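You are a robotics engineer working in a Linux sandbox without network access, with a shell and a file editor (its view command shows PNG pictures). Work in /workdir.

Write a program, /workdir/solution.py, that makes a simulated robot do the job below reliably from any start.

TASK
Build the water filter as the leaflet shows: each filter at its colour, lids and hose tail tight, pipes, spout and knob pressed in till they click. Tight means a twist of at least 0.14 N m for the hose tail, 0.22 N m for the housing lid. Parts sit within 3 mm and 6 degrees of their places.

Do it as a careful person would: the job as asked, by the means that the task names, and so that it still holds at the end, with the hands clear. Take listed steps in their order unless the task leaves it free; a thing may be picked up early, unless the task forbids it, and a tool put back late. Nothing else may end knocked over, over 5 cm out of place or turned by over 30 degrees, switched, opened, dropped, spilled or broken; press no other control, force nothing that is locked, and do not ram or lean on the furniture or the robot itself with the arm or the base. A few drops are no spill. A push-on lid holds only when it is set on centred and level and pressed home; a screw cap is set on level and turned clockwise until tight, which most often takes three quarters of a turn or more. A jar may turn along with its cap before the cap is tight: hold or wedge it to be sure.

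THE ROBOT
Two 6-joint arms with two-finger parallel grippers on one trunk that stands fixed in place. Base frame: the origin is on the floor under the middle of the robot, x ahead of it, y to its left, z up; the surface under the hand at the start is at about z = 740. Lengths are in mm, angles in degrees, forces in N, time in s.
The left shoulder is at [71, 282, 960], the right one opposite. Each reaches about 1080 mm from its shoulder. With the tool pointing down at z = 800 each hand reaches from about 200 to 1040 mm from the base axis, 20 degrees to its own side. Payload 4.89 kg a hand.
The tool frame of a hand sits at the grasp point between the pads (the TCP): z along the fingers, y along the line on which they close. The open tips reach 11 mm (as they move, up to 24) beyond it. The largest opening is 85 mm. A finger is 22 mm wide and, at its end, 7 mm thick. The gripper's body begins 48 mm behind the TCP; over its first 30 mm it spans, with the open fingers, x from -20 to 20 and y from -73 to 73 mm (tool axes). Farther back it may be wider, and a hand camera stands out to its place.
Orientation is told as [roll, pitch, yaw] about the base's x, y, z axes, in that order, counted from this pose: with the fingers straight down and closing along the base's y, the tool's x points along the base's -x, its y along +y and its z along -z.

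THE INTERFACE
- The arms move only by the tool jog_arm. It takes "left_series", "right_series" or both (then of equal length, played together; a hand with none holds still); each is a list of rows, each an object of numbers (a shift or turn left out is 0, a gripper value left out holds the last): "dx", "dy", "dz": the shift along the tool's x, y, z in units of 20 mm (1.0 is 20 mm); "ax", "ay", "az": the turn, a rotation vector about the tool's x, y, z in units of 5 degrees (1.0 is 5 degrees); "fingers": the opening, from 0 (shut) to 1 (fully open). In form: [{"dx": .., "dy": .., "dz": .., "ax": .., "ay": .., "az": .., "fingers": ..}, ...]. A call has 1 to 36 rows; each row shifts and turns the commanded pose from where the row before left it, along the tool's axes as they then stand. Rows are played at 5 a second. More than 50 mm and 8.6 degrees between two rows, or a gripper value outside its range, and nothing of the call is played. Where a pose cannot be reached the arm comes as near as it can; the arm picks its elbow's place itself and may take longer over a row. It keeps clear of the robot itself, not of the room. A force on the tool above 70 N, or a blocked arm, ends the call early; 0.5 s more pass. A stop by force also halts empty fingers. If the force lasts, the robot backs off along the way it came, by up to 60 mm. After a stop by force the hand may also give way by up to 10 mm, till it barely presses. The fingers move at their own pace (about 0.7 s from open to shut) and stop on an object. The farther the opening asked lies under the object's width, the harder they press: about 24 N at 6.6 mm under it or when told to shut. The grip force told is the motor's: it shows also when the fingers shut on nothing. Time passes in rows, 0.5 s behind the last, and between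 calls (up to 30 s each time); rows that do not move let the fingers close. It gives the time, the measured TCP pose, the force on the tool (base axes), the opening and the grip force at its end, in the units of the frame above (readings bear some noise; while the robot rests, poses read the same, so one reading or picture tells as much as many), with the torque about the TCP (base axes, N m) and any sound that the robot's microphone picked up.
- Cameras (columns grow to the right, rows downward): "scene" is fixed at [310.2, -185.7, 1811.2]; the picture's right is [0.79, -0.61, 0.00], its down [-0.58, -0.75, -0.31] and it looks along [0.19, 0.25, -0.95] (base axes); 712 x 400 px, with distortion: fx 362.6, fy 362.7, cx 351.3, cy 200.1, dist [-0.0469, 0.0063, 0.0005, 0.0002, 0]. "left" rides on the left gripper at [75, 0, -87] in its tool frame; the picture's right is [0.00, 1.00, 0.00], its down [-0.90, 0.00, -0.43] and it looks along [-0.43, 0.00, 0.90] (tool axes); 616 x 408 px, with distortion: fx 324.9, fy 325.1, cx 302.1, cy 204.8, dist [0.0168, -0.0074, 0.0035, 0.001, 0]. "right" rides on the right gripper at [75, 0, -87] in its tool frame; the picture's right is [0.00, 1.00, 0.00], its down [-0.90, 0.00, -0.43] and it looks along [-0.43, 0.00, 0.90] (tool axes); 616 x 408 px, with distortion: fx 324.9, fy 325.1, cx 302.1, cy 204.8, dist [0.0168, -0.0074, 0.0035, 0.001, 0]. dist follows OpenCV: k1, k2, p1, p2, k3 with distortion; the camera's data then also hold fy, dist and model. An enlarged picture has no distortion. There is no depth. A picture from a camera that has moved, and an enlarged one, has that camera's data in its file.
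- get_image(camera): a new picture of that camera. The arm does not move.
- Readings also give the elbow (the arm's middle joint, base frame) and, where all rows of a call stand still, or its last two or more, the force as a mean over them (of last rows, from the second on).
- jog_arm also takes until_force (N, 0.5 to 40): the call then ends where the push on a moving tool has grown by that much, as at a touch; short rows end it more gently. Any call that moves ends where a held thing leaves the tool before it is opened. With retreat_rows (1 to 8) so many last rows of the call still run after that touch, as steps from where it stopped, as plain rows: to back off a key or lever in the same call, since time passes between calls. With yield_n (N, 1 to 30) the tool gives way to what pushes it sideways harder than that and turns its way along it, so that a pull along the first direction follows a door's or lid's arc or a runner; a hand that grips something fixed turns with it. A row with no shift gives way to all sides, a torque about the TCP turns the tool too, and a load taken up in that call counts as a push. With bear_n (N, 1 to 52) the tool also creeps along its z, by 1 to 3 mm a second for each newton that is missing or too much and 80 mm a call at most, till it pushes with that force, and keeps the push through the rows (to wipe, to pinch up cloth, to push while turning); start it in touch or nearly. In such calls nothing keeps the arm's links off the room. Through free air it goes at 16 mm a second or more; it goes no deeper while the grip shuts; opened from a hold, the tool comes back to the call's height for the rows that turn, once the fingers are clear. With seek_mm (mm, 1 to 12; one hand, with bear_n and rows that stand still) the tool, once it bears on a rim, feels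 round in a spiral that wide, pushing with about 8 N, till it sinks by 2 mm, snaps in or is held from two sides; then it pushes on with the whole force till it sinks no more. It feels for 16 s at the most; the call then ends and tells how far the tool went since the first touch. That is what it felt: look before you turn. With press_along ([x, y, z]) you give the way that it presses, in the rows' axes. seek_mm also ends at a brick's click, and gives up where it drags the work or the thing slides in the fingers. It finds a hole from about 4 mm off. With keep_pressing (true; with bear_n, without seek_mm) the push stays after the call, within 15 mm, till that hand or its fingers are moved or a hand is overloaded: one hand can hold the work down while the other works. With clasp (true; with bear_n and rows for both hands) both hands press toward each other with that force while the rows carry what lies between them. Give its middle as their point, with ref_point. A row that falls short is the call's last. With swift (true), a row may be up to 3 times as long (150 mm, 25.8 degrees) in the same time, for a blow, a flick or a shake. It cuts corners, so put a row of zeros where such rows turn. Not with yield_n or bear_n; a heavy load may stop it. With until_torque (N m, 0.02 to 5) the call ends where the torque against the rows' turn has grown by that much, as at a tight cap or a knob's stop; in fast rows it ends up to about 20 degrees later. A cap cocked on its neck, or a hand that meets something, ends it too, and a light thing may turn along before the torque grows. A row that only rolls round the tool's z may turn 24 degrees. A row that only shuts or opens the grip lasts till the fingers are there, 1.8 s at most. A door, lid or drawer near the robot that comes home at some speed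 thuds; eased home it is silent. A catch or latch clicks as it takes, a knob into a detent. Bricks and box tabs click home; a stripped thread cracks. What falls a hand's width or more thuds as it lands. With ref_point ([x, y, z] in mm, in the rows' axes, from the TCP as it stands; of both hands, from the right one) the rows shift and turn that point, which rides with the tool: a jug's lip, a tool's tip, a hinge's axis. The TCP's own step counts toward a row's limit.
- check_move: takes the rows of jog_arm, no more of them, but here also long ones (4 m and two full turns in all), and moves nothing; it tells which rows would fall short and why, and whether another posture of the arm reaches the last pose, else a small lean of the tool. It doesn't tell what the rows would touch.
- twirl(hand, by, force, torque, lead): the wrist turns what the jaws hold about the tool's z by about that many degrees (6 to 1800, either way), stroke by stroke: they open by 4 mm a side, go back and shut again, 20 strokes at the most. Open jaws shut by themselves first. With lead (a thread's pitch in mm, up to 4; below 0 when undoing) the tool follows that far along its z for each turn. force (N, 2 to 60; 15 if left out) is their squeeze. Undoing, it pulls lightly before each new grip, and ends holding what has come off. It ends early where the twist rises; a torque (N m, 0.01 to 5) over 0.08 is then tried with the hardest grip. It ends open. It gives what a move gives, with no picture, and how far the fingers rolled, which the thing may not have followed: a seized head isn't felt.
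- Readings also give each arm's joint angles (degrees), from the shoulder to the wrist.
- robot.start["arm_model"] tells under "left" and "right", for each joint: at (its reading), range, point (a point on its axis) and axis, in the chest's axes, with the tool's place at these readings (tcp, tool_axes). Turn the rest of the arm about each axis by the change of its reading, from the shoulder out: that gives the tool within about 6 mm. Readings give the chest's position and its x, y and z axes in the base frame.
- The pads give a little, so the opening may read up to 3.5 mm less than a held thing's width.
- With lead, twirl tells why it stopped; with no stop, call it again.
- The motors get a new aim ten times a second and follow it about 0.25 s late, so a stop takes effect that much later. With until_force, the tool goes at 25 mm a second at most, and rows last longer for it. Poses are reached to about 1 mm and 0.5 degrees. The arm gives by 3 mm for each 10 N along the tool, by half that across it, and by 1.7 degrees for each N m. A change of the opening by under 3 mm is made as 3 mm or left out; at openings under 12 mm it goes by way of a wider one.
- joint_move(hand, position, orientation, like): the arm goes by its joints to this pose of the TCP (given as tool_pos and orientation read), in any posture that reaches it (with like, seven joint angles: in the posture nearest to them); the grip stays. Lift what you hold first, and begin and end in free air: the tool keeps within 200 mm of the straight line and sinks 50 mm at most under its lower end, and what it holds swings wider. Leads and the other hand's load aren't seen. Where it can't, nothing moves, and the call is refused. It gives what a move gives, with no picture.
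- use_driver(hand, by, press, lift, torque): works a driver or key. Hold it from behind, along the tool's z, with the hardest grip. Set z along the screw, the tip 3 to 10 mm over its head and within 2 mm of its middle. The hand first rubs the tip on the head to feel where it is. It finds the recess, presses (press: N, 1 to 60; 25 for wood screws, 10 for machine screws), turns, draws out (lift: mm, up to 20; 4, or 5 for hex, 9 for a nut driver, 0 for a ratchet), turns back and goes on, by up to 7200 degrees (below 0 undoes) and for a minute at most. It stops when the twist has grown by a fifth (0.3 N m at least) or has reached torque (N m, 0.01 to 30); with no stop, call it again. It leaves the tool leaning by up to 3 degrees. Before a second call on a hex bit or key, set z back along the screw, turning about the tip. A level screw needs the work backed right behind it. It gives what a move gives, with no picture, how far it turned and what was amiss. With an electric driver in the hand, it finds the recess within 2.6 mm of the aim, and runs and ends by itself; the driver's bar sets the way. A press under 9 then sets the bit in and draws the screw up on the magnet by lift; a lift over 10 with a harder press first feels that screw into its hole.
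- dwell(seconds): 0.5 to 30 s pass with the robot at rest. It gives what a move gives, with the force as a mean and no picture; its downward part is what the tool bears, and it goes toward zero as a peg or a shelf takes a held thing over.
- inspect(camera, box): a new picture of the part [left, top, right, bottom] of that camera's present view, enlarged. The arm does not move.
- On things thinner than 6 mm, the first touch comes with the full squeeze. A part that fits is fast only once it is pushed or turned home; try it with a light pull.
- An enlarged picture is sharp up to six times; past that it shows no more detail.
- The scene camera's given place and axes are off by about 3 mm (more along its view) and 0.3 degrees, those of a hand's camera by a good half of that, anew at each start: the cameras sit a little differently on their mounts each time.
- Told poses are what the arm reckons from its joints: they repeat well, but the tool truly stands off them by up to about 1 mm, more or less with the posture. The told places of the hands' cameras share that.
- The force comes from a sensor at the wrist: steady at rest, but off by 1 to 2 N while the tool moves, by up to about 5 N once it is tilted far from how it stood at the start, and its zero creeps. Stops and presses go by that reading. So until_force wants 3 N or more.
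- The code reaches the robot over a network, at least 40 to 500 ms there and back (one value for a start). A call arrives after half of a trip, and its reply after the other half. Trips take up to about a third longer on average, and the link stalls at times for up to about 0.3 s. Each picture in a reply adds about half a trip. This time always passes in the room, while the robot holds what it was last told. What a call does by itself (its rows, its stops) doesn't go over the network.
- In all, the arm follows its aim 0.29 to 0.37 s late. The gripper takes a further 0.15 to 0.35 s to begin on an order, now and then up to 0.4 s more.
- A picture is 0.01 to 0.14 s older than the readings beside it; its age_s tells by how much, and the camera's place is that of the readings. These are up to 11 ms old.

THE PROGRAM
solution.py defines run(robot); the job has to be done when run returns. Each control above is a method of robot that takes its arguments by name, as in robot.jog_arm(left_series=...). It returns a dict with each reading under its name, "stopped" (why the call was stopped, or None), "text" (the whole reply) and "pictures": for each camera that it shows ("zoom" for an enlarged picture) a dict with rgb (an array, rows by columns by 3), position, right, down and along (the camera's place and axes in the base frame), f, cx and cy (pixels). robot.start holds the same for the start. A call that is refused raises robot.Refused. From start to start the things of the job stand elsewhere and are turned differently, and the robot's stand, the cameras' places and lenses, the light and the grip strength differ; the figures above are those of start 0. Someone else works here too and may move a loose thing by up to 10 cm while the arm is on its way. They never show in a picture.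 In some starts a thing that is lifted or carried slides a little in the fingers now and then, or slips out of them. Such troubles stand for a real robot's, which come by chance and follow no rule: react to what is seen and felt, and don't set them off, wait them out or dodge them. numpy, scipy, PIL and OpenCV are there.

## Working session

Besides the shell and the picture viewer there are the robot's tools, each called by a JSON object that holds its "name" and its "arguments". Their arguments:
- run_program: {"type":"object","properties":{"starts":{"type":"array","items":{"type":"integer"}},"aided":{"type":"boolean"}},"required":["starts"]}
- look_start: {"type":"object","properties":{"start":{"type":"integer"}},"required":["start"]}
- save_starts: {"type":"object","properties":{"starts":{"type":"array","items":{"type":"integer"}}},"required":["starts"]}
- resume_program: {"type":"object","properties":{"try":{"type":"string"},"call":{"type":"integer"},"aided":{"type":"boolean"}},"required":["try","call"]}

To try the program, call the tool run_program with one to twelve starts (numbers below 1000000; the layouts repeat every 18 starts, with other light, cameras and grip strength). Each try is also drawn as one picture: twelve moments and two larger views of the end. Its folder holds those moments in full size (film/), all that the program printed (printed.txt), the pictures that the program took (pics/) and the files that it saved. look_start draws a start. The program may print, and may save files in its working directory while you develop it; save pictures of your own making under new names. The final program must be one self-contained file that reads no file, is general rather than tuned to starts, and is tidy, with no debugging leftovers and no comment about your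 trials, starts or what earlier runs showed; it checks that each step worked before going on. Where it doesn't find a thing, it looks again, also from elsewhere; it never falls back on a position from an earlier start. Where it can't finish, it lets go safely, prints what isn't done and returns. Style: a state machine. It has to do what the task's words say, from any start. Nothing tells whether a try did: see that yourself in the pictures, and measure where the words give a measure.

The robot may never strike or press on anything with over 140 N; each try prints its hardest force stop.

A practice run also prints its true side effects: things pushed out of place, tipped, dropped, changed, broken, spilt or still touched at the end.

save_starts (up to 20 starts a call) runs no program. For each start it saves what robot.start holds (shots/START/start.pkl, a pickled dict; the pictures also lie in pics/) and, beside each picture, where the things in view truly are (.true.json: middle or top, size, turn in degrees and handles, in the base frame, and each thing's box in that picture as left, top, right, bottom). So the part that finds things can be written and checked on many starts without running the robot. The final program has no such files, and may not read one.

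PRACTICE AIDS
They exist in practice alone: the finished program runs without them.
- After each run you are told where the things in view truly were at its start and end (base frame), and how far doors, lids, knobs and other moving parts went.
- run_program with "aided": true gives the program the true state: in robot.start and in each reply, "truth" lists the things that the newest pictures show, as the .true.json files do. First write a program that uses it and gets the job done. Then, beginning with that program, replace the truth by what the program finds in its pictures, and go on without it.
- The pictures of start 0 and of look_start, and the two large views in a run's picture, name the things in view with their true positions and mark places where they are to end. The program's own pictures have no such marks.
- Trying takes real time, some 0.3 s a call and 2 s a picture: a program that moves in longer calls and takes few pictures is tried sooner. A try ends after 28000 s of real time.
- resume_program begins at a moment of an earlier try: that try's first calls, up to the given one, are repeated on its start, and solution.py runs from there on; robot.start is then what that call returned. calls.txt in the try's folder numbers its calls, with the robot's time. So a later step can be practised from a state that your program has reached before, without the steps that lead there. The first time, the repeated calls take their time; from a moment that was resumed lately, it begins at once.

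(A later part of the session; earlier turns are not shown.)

```bash
cd /workdir; cat src/f_kinds.py src/g_spot.py
```

```text
# ---------------------------------------------------------------- the parts
# A part's frame lies at the bottom of its axis as it is to stand in the filter, with z up.

class Kind:
    """What is known beforehand about a sort of part."""

    symmetry = 15                               # it looks the same after a turn by this angle
    entry = 14.0                                # how far above its seat it first meets the rest
    drop = 0.0                                  # how far above its seat it is let go
    lift = 30.0                                 # how far it is lifted before it is carried off
    spins = range(0, 360, 15)                   # turns of the tool about it
    leans = (0, 10, -10, 20, -20, 30, -30)      # leans of the tool with which it can be seated
    lying = None                                # height and tilt of its frame when it lies on its side
    waist = None                                # height and width of a better hold from the side
    flips = False                               # it can rest upside down
    torque, lead = None, None                   # twist with which it is screwed on, and its thread's pitch
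    clicks = False                              # it is pressed in

    def __init__(self, name, colour, outline, rods, hold, width, bite, **traits):
        """rods: the cylinders (end, end, radius) that bound it. The jaws take it at the point `hold`,
        where it is `width` wide, and their tips reach `bite` beyond."""
        self.name, self.colour, self.outline, self.silhouette = name, colour, outline, outline[0]
        self.rods, self.hold, self.width, self.bite = rods, vec(*hold), width, bite
        self.__dict__.update(traits)
        self.bodies = [body for feature in outline for body in feature.bodies]
        self.skin = np.vstack([Pose(point, rot(swing(EZ, unit(b - a))))(circle(radius, 0, 8 if radius > 6 else 3))
                               for a, b, radius in rods
                               for point in np.linspace(a, b, int(np.linalg.norm(b - a) / 20) + 2)])
        corners = np.vstack(self.bodies)
        self.middle = (corners.min(0) + corners.max(0)) / 2
        self.height, self.radius = corners[:, 2].max(), np.ptp(corners[:, 0]) / 2
        self.size = math.hypot(self.height, 2 * self.radius)

    def grasp(self, spin, lean):
        """The tool's pose in the part's frame, and the part's width between the jaws."""
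        hold, width, bite = self.hold, self.width, self.bite
        if self.waist and abs(lean) > 50:
            hold, width, bite = EZ * self.waist[0], self.waist[1], 9
        elif abs(lean) > 40:
            bite = min(bite, hold[2] / 3.5, 12)
        return Pose(R=rot(EZ, spin)) * tool_pose(hold, 0, lean).backed(tip_reach(width) - bite), width

    def rests(self):
        """The ways in which it can lie on a level face, with its middle over the origin."""
        poses = [upright((0, 0, 0), yaw) for yaw in range(0, 90 if self.symmetry == 90 else 1, 15)]
        if self.lying:
            poses += [upright(EZ * self.lying[0], yaw) * Pose(R=rot(EY, self.lying[1])) for yaw in range(0, 360, 15)]
        if self.flips:
            poses.append(Pose(EZ * self.height, rot(EY, 180)))
        return [pose.moved(pose(self.middle) * (-1, -1, 0)) for pose in poses]


def stack(*cylinders):
    return [(EZ * bottom, EZ * top, radius) for radius, bottom, top in cylinders]


def bent_tube(name, colour, cue, span, top, drop, bend, radius, leans):
    a = np.linspace(0, np.pi / 2, 7)
    line = np.vstack([[(0, 0, 0)], np.c_[bend * (np.cos(a) - 1), 0 * a, top + bend * (np.sin(a) - 1)],
                      np.c_[bend * (1 - np.sin(a)) - span, 0 * a, top + bend * (np.cos(a) - 1)],
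                      [(-span, 0, top - drop)]])
    outline = [Tube(cue, line, radius)] + [End(cue, circle(radius, z, centre=(x, 0)), step=0.4) for x, _, z in line[[0, -1]]]
    knots = line[[0, 1, 4, 7, 8, 11, 14, 15]]
    return Kind(name, colour, outline, [(a, b, radius) for a, b in zip(knots, knots[1:])],
                (-0.5 * bend, 0, top - 0.4 * bend), 2 * radius, 9, spins=(0,), symmetry=360, leans=leans,
                clicks=True, entry=16.0, lift=52.0)


def cartridge(name, colour, cue):
    outline = [Solid(cue, drum((20, 0), (20, 82), (20.3, 82), (20.3, 94.5), (19, 96))), Mark('dark', circle(5, 96))]
    return Kind(name, colour, outline, stack((20.3, 0, 96)), (0, 0, 88), 40.5, 8,
                lying=(20.3, 90), waist=(55, 40), entry=86.0, drop=7.5)


FOOT = slab((-19.7, 19.7), (-19.7, 19.7), (0, 14), 4)
HOUSING = Kind('housing', 'clear',
               [Solid('blue', FOOT, drum((24.2, 14), (24.2, 85.5)), drum((28, 85.5), (28, 89)),
                      drum((23.7, 89), (23.7, 104)), step=2.5), Solid('blue', FOOT, step=0.8)],
               stack((26.3, 0, 14), (24.2, 14, 104), (28, 85.5, 89)), (0, 0, 87), 55.6, 16,
               lying=(23.5, 87), waist=(55, 48.2), symmetry=90)
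FILTERS = [cartridge('sediment filter', 'yellow', 'yellow'), cartridge('carbon filter', 'black', 'dark'),
           cartridge('mineral filter', 'green', 'green')]
LID = Kind('lid', 'blue',
           [Solid('blue', drum((28.8, 0), (28.8, 22), (26.3, 24.5)), drum((8.2, 24), (8.2, 35.5))),
            Mark(None, circle(8.2, 35.5), step=0.7), Mark('dark', circle(24.5), faces=-1)],
           stack((28.8, 0, 24.5), (8.2, 24, 36)), (0, 0, 14), 57.4, 7,
           lying=(28.8, 90), flips=True, leans=(0,), entry=21.0, torque=0.3, lead=3)
KNOB = Kind('knob', 'red',
            [Solid('red', drum((14.9, 0), (14.9, 16.5), (11.8, 19.5)), step=0.8), Mark('dark', circle(4.5), faces=-1)],
            stack((14.9, 0, 19.5)), (0, 0, 10), 29.5, 6,
            lying=(14.9, 90), flips=True, leans=(0, 10, -10), entry=12.0, clicks=True)
TAIL = Kind('hose tail', 'yellow',
            [Solid('yellow', drum((12.8, 0), (12.8, 13.3)), drum((4.85, 13), (4.85, 30), (3.8, 35)), step=0.8)],
            stack((12.8, 0, 13.3), (4.85, 13, 35)), (0, 0, 9), 25.6, 6,
            lying=(12.8, 90), leans=(0,), entry=10.0, torque=0.2, lead=2)
CUP = Kind('drip cup', 'grey', [Mark('blue', circle(26, 25.5)), Solid(None, drum((26, 0), (26, 25.5)), step=4)],
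           stack((26, 0, 26)), (0, 0, 21), 51.7, 5, lying=(26, 90), leans=(0, 10, -10))
SEAL = Kind('seal', 'orange', [Tube('red', circle(26.5, 1.75, 32), 1.75, True)], stack((28.3, 0, 3.5)),
            (0, -25.3, 1.75), 5.2, 1.75, spins=(0, 180), leans=(0,), drop=25.5)
PIPE = bent_tube('link pipe', 'white', 'white', 47, 159, 39, 16, 4, (-20, -30))
SPOUT = bent_tube('spout', 'white', None, 71, 186, 45, 22, 5.3, (-35,))


# ---------------------------------------------------------------- finding loose parts

SEARCH_AREA = (-255, 300), (-600, 620)
BASE_BODY = box_points((-65, 65), (-187.5, 167.5), (BOARD, 0))
RACK_BODY = box_points((38, 71), (-400, -220), (BOARD, 22))
RAIL_SITES = [(-165, -188), (-165, -272), (-150, 165)]
RAIL_TOP = BOARD + 8.75


def ramp(x, zero, one):
    return np.clip((x - zero) / (one - zero), 0, 1)


def beyond(points, area):
    """By how much points lie outside a rectangle, along x and y."""
    low, high = np.transpose(area)
    return points[..., :2] - np.clip(points[..., :2], low, high)


def within(points, area):
    return ~beyond(points, area).any(-1)


def floor_height(points, kind=None):
    """Height of what lies under points of the base's frame."""
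    z = np.where(within(points, BOARD_AREA), BOARD, TABLE)
    z = np.where(within(points, ((-65, 65), (-187, 167))), 0.0, z)
    for x, y in RAIL_SITES if kind is SEAL else ():
        z = np.where(within(points, ((x - 16, x + 16), (y - 12, y + 12))), RAIL_TOP, z)
    return z


def evidence(view, base, colour):
    """For each pixel, from 0 to 1, how well it agrees with a part's colour."""
    red, green, blue = cv2.split(cv2.GaussianBlur(view.log, (0, 0), 0.7))
    a, b = red - green, green - blue
    neutral = np.abs(a) + np.abs(b)
    if colour in ('clear', 'grey', 'white'):
        wood = view.fill([base(rectangle(*BOARD_AREA, BOARD))]) > view.fill([base(BASE_BODY)])
        if colour == 'clear':
            return np.where(wood, ramp(a + b, 0.48, 0.3), ramp(a + b, -0.03, -0.11)).astype(np.float32)
        if colour == 'white':
            return (ramp(neutral, 0.35, 0.2) * np.where(wood, 1, ramp(green, -0.15, 0))).astype(np.float32)
        return (ramp(neutral, 0.25, 0.1) * ramp(green, -1.3, -1) * ramp(a + b, -0.12, -0.05)
                * np.where(wood, 1, ramp(green, -0.3, -0.5))).astype(np.float32)
    return {'yellow': lambda: ramp(b, 0.47, 0.65) * ramp(a, 0.55, 0.45),
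            'green': lambda: ramp(a, -0.2, -0.4) * ramp(b, 0.1, 0.25),
            'red': lambda: ramp(a, 0.5, 0.68) * ramp(b - a / 2, 0.15, 0.05),
            'orange': lambda: ramp(a, 0.35, 0.46) * ramp(b, 0.2, 0.3) * ramp(b, 0.8, 0.65),
            'blue': lambda: ramp(a + b, -0.25, -0.45) * ramp(b, -0.12, -0.25),
            'black': lambda: ramp(green, -0.8, -1.0) * ramp(neutral, 0.4, 0.25)}[colour]()


def agreement(views, maps, kind, pose, shifts):
    """How well the colour fills a part's outline and ends at it, for the pose moved by each shift."""
    total, count = np.zeros((2, 2, len(shifts)))
    centre = pose.moved(shifts.mean(0))
    for view, colour in zip(views, maps):
        if not view.inside(view.project(centre(kind.middle)), -20):
            continue
        eye = centre.inv()(view.camera.p)
        points, along, out = kind.silhouette.edges(eye)
        if not len(points):
            continue
        points, along, out = (a[::len(points) // 40 + 1] for a in (points, along, out))
        normal = np.cross(along, points - eye)
        normal *= np.sign((normal * out).sum(1, keepdims=True)) / np.linalg.norm(normal, axis=1, keepdims=True)
        thin = isinstance(kind.silhouette, Tube)
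        inner = points - out if thin else np.r_[points - 3 * normal, (points + kind.middle)[::2] / 2]
        for k, probes in enumerate((inner, points + 4 * normal)):
            pixels = view.project(pose(probes) + shifts[:, None])
            weight = view.shows(pixels) * view.scale(centre.p) / len(probes)
            total[k] += (sample(colour, pixels) * weight).sum(1)
            count[k] += weight.sum(1)
    return (total[0] / (count[0] + 0.08)) - 0.8 * (total[1] + 0.03) / (count[1] + 0.06)


def settle(views, base, kind, pose, reaches):
    """Fits a resting part; it may be tipped only where it lies across an edge."""
    middle = pose(kind.middle)
    feet = base.inv()(np.r_[middle + circle(kind.radius, 0, 8), pose([(0, 0, 0), (0, 0, kind.height)])])
    level = np.ptp(floor_height(feet)) == 0
    start = [pose]
    if not level and pose.tilt < 45 and kind.height < 2 * kind.radius:
        over = base.R[:, :2] @ beyond(base.inv()(middle), np.add(BOARD_AREA, (kind.radius / 2, -kind.radius / 2)))
        if over.any() and pose.tilt < 5:
            tipped = Pose(middle * (1, 1, 0) + EZ * (base.p[2] + BOARD - 2), rot(np.cross(EZ, unit(over)), 17) @ pose.R)
            start.append(tipped.moved((middle - tipped(kind.middle)) * (1, 1, 0)))
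    fits = []
    for guess in start:
        give = 0.1 if level or guess.tilt < 1 else 4
        sigma = 6, 6, 0.6 + give / 2, give, give, 12 * (guess.tilt > 45 or kind.symmetry > 15)
        fits.append(fit(views, kind.outline, guess, sigma, reaches, Pose(middle)))
    return max(fits, key=lambda found: found[1])


def spot(views, base, kind, wanted, near=None):
    """Searches the views for up to `wanted` parts of a kind, if given only `near` a (point, distance)."""
    maps = [evidence(view, base, kind.colour) for view in views]
    to_base, guesses = base.inv(), []
    for way in range(3):
        rests = [Pose(R=base.R) * rest for rest in kind.rests() if round(rest.tilt / 90) == way]
        if not rests:
            continue
        cells = np.zeros((220, 320), np.uint8)
        for view, colour in zip(views, maps):
            scale = view.f[0] / (view.camera.p[2] - base.p[2])
            thick = not isinstance(kind.silhouette, Tube)
            body = cv2.blur(colour * (view.hidden == 0), (int(scale * (10 if thick else 56)) + 1,) * 2)
            pixels = np.argwhere(body[::2, ::2] > (0.6 if thick else 0.07))[:, ::-1] * 2
            if len(pixels):
                points = to_base(view.on_plane(pixels, base.p[2] + BOARD + rests[0](kind.middle)[2]))
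                keep = within(points, SEARCH_AREA)
                if near:
                    keep &= np.linalg.norm(points - to_base(near[0]), axis=1) < near[1] + 30
                cells[tuple(np.round((points[keep, :2] + (400, 640)) / 4).astype(int).T)] = 1
        labels, count = ndimage.label(cv2.dilate(cells, np.ones((2, 2), np.uint8)))
        for number in range(1, count + 1):
            seeds = np.argwhere(labels == number) * 4.0 - (400, 640)
            if kind.radius > 18 and kind is not SEAL:
                seeds = seeds[seeds.sum(1) % 8 == 0]
            if not 4 < len(seeds) < 3000:
                continue
            seeds = base(np.c_[seeds, floor_height(seeds, kind)])
            for rest in rests:
                scores = agreement(views, maps, kind, rest, seeds)
                best = np.argsort(-scores)
                for _ in range(wanted):
                    if len(best) and scores[best[0]] > 0.25:
                        guesses.append((scores[best[0]], rest.moved(seeds[best[0]])))
                        best = best[np.linalg.norm(seeds[best] - seeds[best[0]], axis=1) > 1.6 * kind.radius]
    guesses.sort(key=lambda guess: -guess[0])
    found = []
    while guesses and len(found) < wanted:
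        first = guesses[0][1](kind.middle)
        close = [np.linalg.norm(pose(kind.middle) - first) < 0.8 * kind.size for _, pose in guesses]
        rivals = {}
        for (score, pose), is_close in zip(guesses, close):
            if is_close and score > guesses[0][0] - 0.25:
                side = 45 < pose.tilt < 135 and pose.z @ guesses[0][1].z > 0
                rivals.setdefault((round(pose.tilt / 90), side), pose)
        rated = []
        for (way, _), pose in rivals.items():
            pose, share = settle(views, base, kind, pose, (5, 4, 3, 2, 1.5))
            fill = agreement(views, maps, kind, pose, np.zeros((1, 3)))[0]
            rated.append((fill + share / 2 - (0, 0.02, 0.1)[way], pose))
        score, pose = max(rated, key=lambda entry: entry[0])
        if score > 0.75:
            found.append((pose, score))
            views = [view.without([pose(body) for body in kind.bodies]) for view in views]
        else:
            pose = guesses[0][1]
        guesses = [(s, p) for s, p in guesses
                   if np.linalg.norm(p(kind.middle) - pose(kind.middle)) > 1.6 * kind.radius and
                   np.linalg.norm(p(kind.middle) - first) > 1.0]
    return found



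def sight(view, base, part):
    """Looks closely at a loose part. Gives its pose and how sure that is."""
    kind = part.kind
    if kind in (PIPE, SPOUT):
        return racked([view], kind, part.pose)
    pose, share = settle([view], base, kind, part.pose, (5, 3, 2, 1.5, 1))
    return pose, agreement([view], [evidence(view, base, kind.colour)], kind, pose, np.zeros((1, 3)))[0] + share / 2


def racked(views, kind, pose):
    """Fits a bent tube that stands in the rack."""
    tube = kind.silhouette
    above = Tube(None, np.r_[[EZ * 45], tube.line[1:]], tube.radius)
    pose, share = fit(views, [above], pose, (0.3, 0.3, 0.2, 0.15, 0.05, 2), (4, 3, 2, 1.2), Pose(pose(EZ * 22)))
    return pose, share + 0.25


def find_parts(views, base, wanted):
    """Searches the views for one loose part for each entry of `wanted`."""
    fixed = [base(label(y, -2)) for y in STATIONS] + [base(drum((7, 0), (7, 13), centre=c)) for c in (STUD, SHAFT)]
    parts = []
    for kind, holes in ((PIPE, RACK_HOLES[:3]), (SPOUT, RACK_HOLES[3:])):
        fits = [racked(views[-3:], kind, base * Pose((*hole, -21), rot(EY, -0.7))) for hole in holes]
        fits.sort(key=lambda found: -found[1])
        parts += [Part(kind, pose) for pose, score in fits[:wanted.count(kind)] if score > 0.6]
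    views = [view.without(fixed) for view in views]
    for kind in (*FILTERS, LID, KNOB, TAIL, SEAL, CUP, HOUSING):
        for pose, _ in spot(views, base, kind, wanted.count(kind)) if kind in wanted else ():
            parts.append(Part(kind, pose))
            views = [view.without(parts[-1].bodies) for view in views]
    return parts


def read_labels(view, base):
    """The filters in the order that the colours of the base's labels ask for."""
    pixels = [view.project(base(trace(label(y, 4), 2)[0])) for y in STATIONS]
    match = {kind: [sample(evidence(view, base, kind.colour), spots).mean() for spots in pixels] for kind in FILTERS}
    return max(itertools.permutations(FILTERS), key=lambda order: sum(match[kind][k] for k, kind in enumerate(order)))
```

```bash
cd /workdir; cat src/h_room.py src/i_hand.py
```

```text
# ---------------------------------------------------------------- keeping clear

FAR = 3000
FURNITURE = np.array([((-255, FAR), (-FAR, FAR), (-FAR, TABLE)), (*BOARD_AREA, (TABLE, BOARD)),
                      ((-FAR, FAR), (-FAR, -622), (-FAR, FAR)), ((-FAR, FAR), (640, FAR), (TABLE, 90)),
                      *(np.c_[body.min(0), body.max(0)] for body in (BASE_BODY, RACK_BODY))], float)
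LEAFLET = np.array([((138, FAR), (-400, y), (TABLE, 316)) for y in (200, 340)], float)    # surely, and perhaps
FITTINGS = [(vec(*site, BOARD), vec(*site, RAIL_TOP - 1), 38) for site in RAIL_SITES]
FITTINGS += [(vec(*site, 0), vec(*site, 12), 6) for site in (STUD, SHAFT)]


def beads(a, b, radius, count):
    return np.c_[np.linspace(a, b, count), np.full(count, float(radius))]


@functools.lru_cache(None)
def gripper_spheres(opening):
    """Spheres (x, y, z, radius) in the tool's frame that bound the gripper and its camera."""
    half, tip = opening / 2, tip_reach(opening)
    finger = np.vstack([*(beads((x, half + 4, tip - 4), (x, half + 4, tip - 39), 4, 6) for x in (-7, 0, 7)),
                        *(beads((-11, y, tip), (11, y, tip), 0, 5) for y in (half, half + 7)),
                        [(0, half + 7, tip - 16, 6), (0, half + 10, tip - 27, 9), (0, half + 15, tip - 38, 11)],
                        *(beads((x, half + 22.5, tip - 51), (x, 58, -80), 9, 4) for x in (-6, 6)),
                        *(beads((x, half + 8, tip - 46), (x, 13, -77), 8, 4) for x in (-12, 12))])
    return np.vstack([finger, finger * (1, -1, 1, 1), beads((0, -18, -68), (0, 18, -68), 20, 3),
                      beads((-38, 0, -92), (52, 0, -95), 20, 5), beads((0, 0, -108), (0, 0, -215), 46, 5),
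                      *(beads((x, -12, -99), (x, 12, -99), 19, 2) for x in (72, 86))])


def arm_spheres(joints, tool):
    elbow, fore, knee, wrist = joints
    return np.vstack([beads(elbow, fore, 54, 9), beads(fore + 22 * unit(fore - knee), knee, 54, 5),
                      beads(knee + 22 * unit(knee - wrist), wrist, 54, 4), [(*(wrist - 22 * tool.z), 54)]])


def box_distance(points, boxes):
    over = np.abs(points[:, None] - np.mean(boxes, 2)) - np.diff(boxes)[..., 0] / 2
    return np.linalg.norm(np.maximum(over, 0), axis=2) + np.minimum(over.max(2), 0)


class Part:
    """A part and where it is."""

    def __init__(self, kind, pose):
        self.kind, self.pose = kind, pose

    @property
    def middle(self):
        return self.pose(self.kind.middle)

    @property
    def bodies(self):
        return [self.pose(body) for body in self.kind.bodies]

    @property
    def rods(self):
        return [(self.pose(a), self.pose(b), radius) for a, b, radius in self.kind.rods]


class Room:
    """Everything that a hand has to keep clear of."""

    def __init__(self, base, rods):
        self.base, self.to_base = base, base.inv()
        rods = FITTINGS + [(self.to_base(a), self.to_base(b), radius) for a, b, radius in rods]
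        a, b, self.radius = (np.array(column) for column in zip(*rods))
        self.centre, self.half = (a + b) / 2, np.linalg.norm(b - a, axis=1) / 2
        self.axis = (b - a) / self.half[:, None] / 2

    def gaps(self, spheres):
        """The least distance of the spheres from anything, from the parts, and from where the leaflet may stand."""
        points, size = self.to_base(spheres[:, :3]), spheres[:, 3:]
        along = points @ self.axis.T - (self.centre * self.axis).sum(1)
        square = (points ** 2).sum(1)[:, None] - 2 * points @ self.centre.T + (self.centre ** 2).sum(1)
        out, past = np.sqrt(np.maximum(square - along ** 2, 0)) - self.radius, np.abs(along) - self.half
        rods = np.hypot(np.maximum(out, 0), np.maximum(past, 0)) + np.minimum(np.maximum(out, past), 0) - size
        surely, perhaps = (box_distance(points - np.outer(points[:, 2], EX) / 4, LEAFLET) - size).min(0)
        return (min(rods.min(), surely, (box_distance(points, FURNITURE) - size).min()),
                rods[:, len(FITTINGS):].min(initial=FAR), perhaps)


# ---------------------------------------------------------------- the hands

TURN_LIMIT = 168        # of the wrist
CEILING = 95            # height over the base above which nothing loose stands
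STILL = [{}] * 3


class Hand:
    """One arm with its gripper and its camera."""

    def __init__(self, robot, side):
        self.robot, self.side = robot, side
        self.arm = Kinematics(robot.start['arm_model'][side], vec(*robot.start['chest position']))
        self.home = tool_pose((330, 450 if side == 'left' else -400, 1100))
        self.mount, self.white = MOUNT, np.zeros(3)
        self.load, self.width = None, 0.0       # the part held, with its pose in the tool's frame
        self.read(robot.start)
        self.tare = self.force

    def read(self, reply):
        turn = Rotation.from_euler('xyz', reply[self.side + '_orientation'], degrees=True)
        self.pose = Pose(reply[self.side + '_tool_pos'], turn.as_matrix() @ DOWN)
        self.opening, self.force = reply[self.side + '_opening'], vec(*reply[self.side + '_wrist_force'])
        self.stopped, self.heard = reply['stopped'] or '', str(reply.get('heard', ''))

    @property
    def held(self):
        return Part(self.load.kind, self.pose * self.load.pose)

    @property
    def push(self):
        """The force on the tool since its last guarded move began."""
        return self.force - self.tare

    def jog(self, rows, **options):
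        self.read(self.robot.jog_arm(**{self.side + '_series': rows}, **options))
        if self.load and self.opening < max(self.width - 7, self.width / 2):
            name, self.load = self.load.kind.name, None
            raise Trouble(f'the {name} is not between the fingers')

    def follow(self, poses, **options):
        rows = []
        for a, b in zip([self.pose] + poses, poses):
            change = a.inv() * b
            rows.append(dict(zip(('dx', 'dy', 'dz', 'ax', 'ay', 'az'), np.r_[change.p / 20, rotvec(change.R) / 5].tolist())))
        for first in range(0, len(rows), 36):
            self.jog(rows[first:first + 36], **options)
            if self.stopped:
                break

    def between(self, a, b, step):
        """Poses on the straight way from a to b, turning the way that the wrist can."""
        (lean, yaw), (last_lean, last_yaw) = lean_and_yaw(a.R), lean_and_yaw(b.R)
        turn, ends = wrap(last_yaw - yaw), [self.arm.solve(pose) for pose in (a, b)]
        if all(ends):
            turn += 360 * round((ends[1][0] - ends[0][0] - turn) / 360)
        angle = math.hypot(turn, np.linalg.norm(last_lean - lean))
        count = max(1, math.ceil(max(np.linalg.norm(b.p - a.p) / step, angle / min(step, 7.5))))
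        return [Pose(a.p + (b.p - a.p) * t, rot(lean + (last_lean - lean) * t) @ rot(EZ, yaw + turn * t) @ DOWN)
                for t in np.arange(1, count + 1) / count]

    def move(self, goal, step=20):
        self.follow(self.between(self.pose, goal, step))

    def feel(self, goal, force, step=2.5):
        """Moves straight on until the push has grown by `force`. Tells whether it did."""
        self.tare = self.force
        self.follow(self.between(self.pose, goal, step), until_force=force)
        return bool(self.stopped)

    def relax(self):
        """Gives way until the arm is no longer sprung against what it touches."""
        if np.linalg.norm(self.push) > 3:
            self.move(self.pose.moved(0.15 * (self.push + self.pose.z * (self.push @ self.pose.z))), 5)

    def open(self, opening):
        self.load = None
        if abs(opening - self.opening) > 1.5:
            self.jog([{'fingers': min(opening / 85, 1.0)}])

    def shut(self):
        self.jog([{'fingers': 0.0}])

    def picture(self):
        return self.robot.get_image(camera=self.side)['pictures'][self.side]

    def view(self, picture=None, tool=None):
        return View(picture or self.picture(), tool or self.pose, self.mount, self.opening, self.white)

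    def spheres(self, tool, opening, load=None):
        """Spheres round the arm, the gripper and its load at a pose; None where that is out of reach."""
        solution = self.arm.solve(tool)
        if not solution or abs(solution[0]) > TURN_LIMIT:
            return None
        near = gripper_spheres(round(opening))
        if load:
            near = np.r_[near, np.c_[load.pose(load.kind.skin), np.full(len(load.kind.skin), 5.0)]]
        return np.r_[np.c_[tool(near[:, :3]), near[:, 3]], arm_spheres(solution[1], tool)]

    def rods(self):
        """The forearm and the gripper where they wait while the other hand works."""
        joints = [*self.arm.solve(self.home)[1], self.home.p]
        return [(a, b, 80) for a, b in zip(joints, joints[1:])]

    def route(self, room, start, goal, opening, load=None):
        """The corners of a clear way: straight up, across, and straight down. None if there is none."""
        across = [start] + self.between(start, goal, 15)
        tips = np.r_[gripper_spheres(round(opening))[:, :3], load.pose(load.kind.skin) if load else np.zeros((0, 3))]
        level = room.base.p[2] + CEILING - min((tips @ pose.R[2]).min() for pose in across)
        for height in level + np.arange(0, 200, 25):
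            way = []
            for pose in across:
                tries = np.arange(max(height, pose.p[2]), min(start.p[2], goal.p[2]) - 60, -10)
                pose = next((pose.at_height(z) for z in tries if self.arm.solve(pose.at_height(z))), pose)
                spheres = self.spheres(pose, opening, load)
                if spheres is None:
                    return None
                anything, parts, _ = room.gaps(spheres)
                if anything < 0 or parts < 8:
                    break
                way.append(pose)
            else:
                return way
        return None

    def travel(self, room, goal):
        way = self.route(room, self.pose, goal, self.opening, self.load)
        if not way:
            raise Trouble(f'the {self.side} hand finds no clear way')
        step = 32 if self.load else 46
        poses = self.between(self.pose, way[0], step) + [way[0]] if way[0].p[2] > self.pose.p[2] + 1 else [self.pose]
        for pose, following in zip(way[1:], way[2:] + [None]):
            if not following or len(self.between(poses[-1], following, step)) > 1:
                poses += self.between(poses[-1], pose, step)
        if way[-1].p[2] > goal.p[2] + 5:
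            poses += [way[-1]] * 2
        self.follow(poses + self.between(way[-1], goal, step))
        if np.linalg.norm(self.pose.p - goal.p) > 6 or np.linalg.norm(rotvec(self.pose.R.T @ goal.R)) > 3:
            raise Trouble(f'the {self.side} hand did not arrive: {self.stopped or "it fell short"}')
```

```bash
cd /workdir; cat src/j_plan.py src/k_job.py
```

```text
# ---------------------------------------------------------------- planning

STANDOFF = 70           # how far behind a hold the hand stops to look
HOVER = 9               # how far above its first touch a part is held to aim it
LEANS = (0, *(sign * lean for lean in (10, 20, 30, 45, 55, 70, 90, 110, 135) for sign in (1, -1)))


class Step:
    """A place in the filter that wants a part."""

    def __init__(self, kind, x, y, z):
        self.kind, self.seat = kind, Pose((x, y, z))
        self.done, self.failures = False, 0


def leaflet_steps(filters):
    steps = [Step(CUP, *CUP_WELL, POCKET), Step(KNOB, *SHAFT, 1), Step(TAIL, *STUD, 1)]
    for kinds, x, z in (([HOUSING] * 3, 0, POCKET), (filters, 0, 4), ([SEAL] * 3, 0, 76), ([LID] * 3, 0, 79.3),
                        ([PIPE] * 3, PIPE_HOLE, -16)):
        steps += [Step(kind, x, y, z) for kind, y in zip(kinds, STATIONS)]
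    return steps + [Step(SPOUT, *SPOUT_HOLE, -16)]


class Move:
    """One way to take a part and to put it down, in its seat or aside."""

    def __init__(self, hand, part, spin, lean):
        self.hand, self.part, self.spin, self.lean = hand, part, spin, lean
        self.grasp, self.width = part.kind.grasp(spin, lean)
        self.cost, self.opening = 0.0, self.width
        self.goal, self.drop, self.step = None, 0.0, None

    def to(self, goal, cost, drop, step=None):
        move = copy.copy(self)
        move.goal, move.cost, move.drop, move.step = goal, self.cost + cost, drop, step
        return move

    @property
    def hover(self):
        return self.goal.raised(max(self.part.kind.entry if self.step else 8, self.drop) + HOVER)


class Bench:
    """What is known about the work, and the moves that can be made in it."""

    def __init__(self, hands):
        self.hands, self.base = hands, None
        self.loose, self.steps = [], []
        self.failed = []        # (hand, kind, tool pose) of holds that did not work

    def seat(self, step):
        return self.base * step.seat

    def parts(self, without=()):
        seated = [Part(step.kind, self.seat(step)) for step in self.steps if step.done]
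        return seated + [part for part in self.loose if part not in without]

    def room(self, hand, without=()):
        rods = [rod for part in self.parts(without) for rod in part.rods]
        return Room(self.base, rods + [rod for other in self.hands if other is not hand for rod in other.rods()])

    def access(self, room, hand, tool, opening, high=None):
        """What it costs to work at a pose of the tool; None where that can't be done."""
        if tool.z[2] > -0.45 or abs(tool.R[2, 1]) > 0.4:
            return None
        spheres = []
        for pose in (tool.backed(STANDOFF), tool, tool.backed(20), tool.raised(high or 30)):
            spheres.append(hand.spheres(pose, opening))
            if spheres[-1] is None:
                return None
        anything, parts, leaflet = room.gaps(np.vstack(spheres))
        if anything < 0.4 or parts < 1:
            return None
        tilt, turn = 180 - tool.tilt, hand.arm.solve(tool)[0]
        return (tilt / 8 + (turn / 110) ** 2 + max(0, 16 - parts) ** 2 / 25 + max(0, -leaflet) / 5
                + (np.linalg.norm(hand.pose.p - hand.home.p) < 10))

    def picks(self, part, leans, without=()):
        found = []
        for hand in self.hands:
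            room = self.room(hand, (part, *without))
            for spin, lean in itertools.product(part.kind.spins, leans):
                move = Move(hand, part, spin, lean)
                tool = part.pose * move.grasp
                for play, extra in ((min(14, 1.7 * move.width), 0), (7, 4)):
                    cost = self.access(room, hand, tool.raised(part.kind is SEAL), move.width + play)
                    if cost is not None:
                        tried = sum(who is hand and np.linalg.norm(tool.p - pose.p) < 30
                                    and np.linalg.norm(rotvec(tool.R.T @ pose.R)) < 20 for who, pose in self.failed)
                        move.cost, move.opening = cost + extra + 5 * tried, move.width + play
                        found.append(move)
                        break
        return sorted(found, key=lambda move: move.cost)

    def place(self, room, move, goal, seating):
        """The cost of putting a part down, and how far above its goal it has to be let go."""
        kind, hand = move.part.kind, move.hand
        for drop in np.arange(kind.drop if seating else 0, (kind.drop if seating else 0) + 3, 1.25):
            tool = goal.raised(drop) * move.grasp
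            cost = self.access(room, hand, tool, move.opening, seating and max(kind.entry - drop, 0) + HOVER)
            if cost is None:
                continue
            if seating and kind.torque:
                fingers = gripper_spheres(round(move.width + 9))
                sweep = [np.c_[tool.turned(yaw)(fingers[:, :3]), fingers[:, 3]] for yaw in range(0, 360, 15)]
                if hand.arm.solve(tool)[0] < 125 - TURN_LIMIT or room.gaps(np.vstack(sweep))[0] < 0.4:
                    return None
            return cost + drop - (kind.drop if seating else 0), drop
        return None

    def first_clear(self, moves, without=()):
        """The cheapest of the moves for which the way from the pick to the goal is clear."""
        for move in sorted(moves, key=lambda move: move.cost)[:25]:
            room, load = self.room(move.hand, (move.part, *without)), Part(move.part.kind, move.grasp.inv())
            start = move.part.pose.raised(move.part.kind.lift) * move.grasp
            if move.hand.route(room, start, move.hover * move.grasp, move.width, load):
                return move
        return None

    def direct(self, part, step, without=()):
        """The best move that takes a standing part straight to its seat."""
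        if part.pose.tilt > 25:
            return None
        rooms = {hand: self.room(hand, (part, *without)) for hand in self.hands}
        places, moves = {}, []
        for pick in self.picks(part, part.kind.leans, without):
            for turn in range(0, 360, part.kind.symmetry):
                goal, key = self.seat(step) * upright((0, 0, 0), turn), (pick.hand, pick.lean, pick.opening, (pick.spin + turn) % 360)
                if key not in places:
                    places[key] = self.place(rooms[pick.hand], pick, goal, True)
                if places[key]:
                    moves.append(pick.to(goal, *places[key], step))
        return self.first_clear(moves, without)

    def free_spots(self, part, avoid=()):
        """Places on the board with room for a part, the roomiest first and no two close together."""
        room, rated = self.room(self.hands[0], (part,)), []
        (x0, x1), (y0, y1) = BOARD_AREA
        for x, y in itertools.product(np.arange(x0 + 40, x1 - 40, 15), np.arange(y0 + 50, y1 - 40, 15)):
            point = self.base(vec(x, y, BOARD))
            anything, parts, _ = room.gaps(np.array([(*point + EZ * z, 0) for z in (4, 40, 80)]))
            edge = min(np.linalg.norm(beyond(vec(x, y, 0), np.c_[body.min(0), body.max(0)][:2])) for body in (BASE_BODY, RACK_BODY))
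            gap = min(parts, 2 * edge - 20, *(np.hypot(x - a, y - b) - 25 for a, b in RAIL_SITES)) - part.kind.radius
            if anything > 0 and gap > 12 and all(np.linalg.norm((point - other)[:2]) > 140 for other in avoid):
                rated.append((min(gap, 60) - np.hypot(x + 140, y) / 15, point))
        spots = []
        for _, point in sorted(rated, key=lambda entry: -entry[0]):
            if all(np.linalg.norm(point - other) > 50 for other in spots):
                spots.append(point)
        return spots[:6]

    def aside(self, part, picks, tilt, useful=lambda part: True, avoid=()):
        """The best move that puts a part on a free spot, standing (tilt 0) or lying, so that it is of use there."""
        kind = part.kind
        rest = next((rest for rest in kind.rests() if abs(rest.tilt - tilt) < 10), None)
        rooms = {hand: self.room(hand, (part,)) for hand in self.hands}
        for point in self.free_spots(part, avoid) if rest else ():
            moves = []
            for pick, yaw in itertools.product(picks, range(0, 360, 30)):
                for roll in (0, 180) if tilt else (0,):
                    goal = Pose(point, self.base.R) * upright((0, 0, 0), yaw) * rest * upright((0, 0, 0), roll - pick.spin)
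                    place = self.place(rooms[pick.hand], pick, goal, False)
                    if place:
                        moves.append(pick.to(goal, *place))
            for _ in range(3 if tilt else 1):
                move = self.first_clear(moves)
                if not move:
                    break
                index = self.loose.index(part)
                self.loose[index] = Part(kind, move.goal)
                good = useful(self.loose[index])
                self.loose[index] = part
                if good:
                    return move
                moves = [other for other in moves if other.goal.z @ move.goal.z < 0.7]
        return None

    def relay(self, part, tilt, useful=lambda part: True, avoid=()):
        picks = [pick for pick in self.picks(part, LEANS) if abs(abs(pick.lean) - tilt) < 60]
        picks.sort(key=lambda pick: pick.cost + abs(abs(pick.lean) - tilt) / 8)
        return self.aside(part, picks[:10], tilt, useful, avoid)

    def next_move(self, step):
        """The next move towards filling a step: straight there, by way of a free spot, or making room."""
        parts = sorted((part for part in self.loose if part.kind is step.kind), key=lambda part: part.pose.tilt)
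        moves = list(filter(None, (self.direct(part, step) for part in parts)))
        if moves:
            return min(moves, key=lambda move: move.cost)
        if step.kind in (PIPE, SPOUT):
            return None
        for part in parts:
            others = [other for other in self.loose if other is not part and other.kind not in (PIPE, SPOUT)]
            blocked = self.direct(part, step, others)
            if blocked:
                sites = part.middle, self.seat(step).p
                for other in sorted(others, key=lambda other: min(np.linalg.norm(other.middle - site) for site in sites))[:4]:
                    move = self.direct(part, step, [other]) and self.relay(other, 0, avoid=sites)
                    if move:
                        return move
            ready = lambda part: self.direct(part, step, [other for other in others if np.linalg.norm(other.middle - self.seat(step).p) < 130])
            move = (self.relay(part, 0, ready) or self.relay(part, 90, lambda part: self.relay(part, 0)))
            if move:
                return move
        return None


# ---------------------------------------------------------------- the job

SEARCH_POSES = [(0, (505, 0, 1143)), (0, (600, 200, 1143)), (1, (505, -200, 1143)), (1, (400, 0, 1143))]
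LOOKOUTS = [(0, 0, 60), (0, -165, 150), (0, 20, 400), (0, -165, 430), (1, -165, -130), (1, -40, -300), (1, -165, -370)]
LOOKOUT_HEIGHT = 316


def distance(a, b):
    return np.linalg.norm(a.p - b.p)


def angle_between(a, b):
    return np.linalg.norm(swing(a.z, b.z))


class Job:
    """The state machine. Each state is a method that returns the next state."""

    def __init__(self, robot):
        self.robot = robot
        self.hands = [Hand(robot, 'left'), Hand(robot, 'right')]
        self.bench = Bench(self.hands)
        self.hand, self.move = self.hands[0], None
        self.surveys, self.troubles = 0, 0

    def run(self):
        state = self.find_base
        while state:
            state = self.advance(state)

    def advance(self, state):
        try:
            return state()
        except (Trouble, self.robot.Refused) as trouble:
            print(f'Trouble: {trouble}.')
            self.troubles += 1
            return self.recover if self.troubles < 6 else self.finish

    @property
    def step(self):
        return next((step for step in self.bench.steps if not step.done), None)

    def use(self, hand):
        """Sends the other hand home."""
        for other in self.hands:
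            if other is not hand:
                self.park(other)
        self.hand = hand
        return hand

    def park(self, hand):
        if distance(hand.pose, hand.home) > 10:
            hand.travel(self.bench.room(hand), hand.home)

    # ---- looking

    def find_base(self):
        for hand in self.hands:
            hand.open(85)
            hand.move(hand.pose.at_height(max(hand.pose.p[2], 1080)), 46)
        for index, point in SEARCH_POSES:
            hand, other = self.hands[index], self.hands[1 - index]
            other.move(other.home, 46)
            hand.move(tool_pose(point), 46)
            picture = hand.picture()
            hand.mount = find_mount([picture, self.robot.start['pictures'][hand.side]])[0]
            view = hand.view(picture)
            base, share = spot_base(view, 774)
            if share > 0.7:
                self.bench.base, hand.white = base, base_white(view, base)
                self.bench.steps = leaflet_steps(read_labels(hand.view(picture), base))
                return self.survey
        print('The base of the filter was not found.')
        return self.finish

    def survey(self):
        bench, shots = self.bench, []
        shift = 35 * bearing(140 * self.surveys) * (self.surveys > 0)
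        for index, x, y in LOOKOUTS:
            hand, goal = self.hands[index], tool_pose(bench.base(vec(x, y, LOOKOUT_HEIGHT) + shift))
            if hand.arm.solve(goal):
                self.use(hand).open(85)
                hand.travel(bench.room(hand), goal)
                shots.append((hand, hand.picture(), hand.pose))
        if not self.surveys:
            for hand in self.hands:
                own = [shot[1:] for shot in shots if shot[0] is hand]
                hand.mount = find_mount([picture for picture, _ in own])[0]
            hand.white = base_white(hand.view(*own[0]), bench.base)
        self.surveys += 1
        seated = [body for part in bench.parts(bench.loose) for body in part.bodies]
        views = [hand.view(picture, tool).without(seated) for hand, picture, tool in shots]
        base, share = fit(views, BASE_OUTLINE, bench.base, (5, 5, 3, 0, 0, 2), (5, 3, 2, 1.5))
        if share > 0.5:
            bench.base = base
        bench.loose = find_parts(views, bench.base, [step.kind for step in bench.steps if not step.done])
        return self.plan

    def gauge(self, view):
        """Measures how the held part sits in the fingers."""
        hand = self.hand
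        kind, held = hand.load.kind, hand.held
        frame = Pose(hand.pose((0, 0, tip_reach(hand.width) - 6)), hand.pose.R)
        sigma = (2, 2, 2, 5, 5, 0) if kind is SEAL else (0.5, 0.2, 3, 0.3, 0.02 * kind.size, 0.3)
        pose, share = fit([view], kind.outline, held.pose, sigma, (6, 4, 2.5, 1.5, 1), frame)
        if share > 0.4:
            hand.load = Part(kind, hand.pose.inv() * pose)
        return share

    def find_seat(self, view):
        """Measures the base afresh, with the camera that also sees the held part."""
        bench, goal = self.bench, self.move.goal
        view = view.without([body for part in bench.parts() + [self.hand.held] for body in part.bodies])
        frame = Pose((*goal.p[:2], bench.base.p[2]))
        base, share = fit([view], BASE_OUTLINE, bench.base, (2, 2, 0.3, 0, 0, 0.5), (4, 2.5, 1.5, 1), frame)
        if share > 0.4:
            self.move.goal, bench.base = base * bench.base.inv() * goal, base
        return share

    # ---- moving one part

    def plan(self):
        if not self.step:
            return self.finish
        self.move = self.bench.next_move(self.step)
        if not self.move:
            raise Trouble(f'no {self.step.kind.name} is in sight and in reach')
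        return self.approach

    def approach(self):
        move, bench = self.move, self.bench
        hand, part = self.use(move.hand), move.part
        hand.open(move.opening)
        hand.travel(bench.room(hand), (part.pose * move.grasp).backed(STANDOFF))
        pose, score = sight(hand.view(), bench.base, part)
        if score < 0.7:
            print(f'The {part.kind.name} is not where it was; looking again.')
            self.troubles += 0.5
            return self.survey
        shift, part.pose = distance(pose, part.pose), pose
        return self.plan if shift > 6 else self.grasp

    def grasp(self):
        hand, move = self.hand, self.move
        kind, tool = move.part.kind, move.part.pose * move.grasp
        hand.move(tool.backed(STANDOFF - 15))
        if hand.feel(tool.backed(5 if kind is SEAL else 0), 6, 5):
            raise Trouble(f'the fingers met something on their way to the {kind.name}')
        if kind is SEAL:
            hand.feel(tool.raised(-3), 4, 1.5)
        hand.shut()
        if not max(move.width - 5, move.width / 2) < hand.opening < move.width + 3:
            raise Trouble(f'the {kind.name} was missed')
        self.bench.loose.remove(move.part)
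        hand.load, hand.width = Part(kind, move.grasp.inv()), hand.opening
        hand.move(hand.pose.raised(kind.lift), 10)
        return self.carry

    def carry(self):
        hand, move = self.hand, self.move
        self.gauge(hand.view())
        hand.travel(self.bench.room(hand), move.hover * hand.load.pose.inv())
        return self.aim

    def aim(self):
        hand, move = self.hand, self.move
        for _ in range(3):
            view = hand.view()
            self.gauge(view)
            if move.step:
                self.find_seat(view)
            error = distance(hand.held.pose, move.hover)
            hand.move(move.hover * hand.load.pose.inv(), 5)
            if error < 3:
                break
        return self.lower

    def gap(self):
        return self.hand.held.pose.p[2] - self.move.goal.p[2]

    def lower(self):
        hand, move = self.hand, self.move
        kind = move.part.kind
        hand.feel(move.goal.raised(move.drop or -3) * hand.load.pose.inv(), 5)
        if move.step and kind.clicks:
            return self.press
        if move.step and kind.torque:
            return self.screw
        if self.gap() > move.drop + 3:
            hand.jog(STILL, bear_n=8, seek_mm=4)
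        return self.release

    def press(self):
        hand, move = self.hand, self.move
        hand.feel(move.goal.raised(-14) * hand.load.pose.inv(), 20, 1.5)
        return self.release

    def screw(self):
        hand, move = self.hand, self.move
        kind = move.part.kind
        hand.jog(STILL, bear_n=8)
        hand.jog([{'az': 2.0}] * 12, bear_n=8, until_torque=kind.torque)
        hand.load = None
        for _ in range(4):
            hand.read(self.robot.twirl(hand=hand.side, by=480, force=25, torque=kind.torque, lead=kind.lead))
            if hand.stopped:
                break
        hand.tare = hand.force
        return self.release

    def release(self):
        hand, move = self.hand, self.move
        hand.relax()
        hand.open(move.opening)
        hand.move(hand.pose.backed(STANDOFF), 15)
        if move.step:
            return self.check
        self.bench.loose.append(Part(move.part.kind, move.goal))
        return self.plan

    def check(self):
        move = self.move
        kind, view = move.part.kind, self.hand.view()
        self.found = fit([view], kind.outline, move.goal, (0.6, 0.6, 6, 2, 2, 0), (6, 4, 2.5, 1.5, 1))
        move.step.done, self.troubles = True, 0
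        return self.plan

    def recover(self):
        hand = self.hand
        hand.open(min(hand.opening + 14, 85))
        hand.move(hand.pose.backed(STANDOFF), 15)
        return self.survey

    def finish(self):
        for hand in self.hands:
            self.park(hand)
        for step in self.bench.steps:
            if not step.done:
                print(f'Not done: {step.kind.name}.')
        return None


def run(robot):
    Job(robot).run()
```

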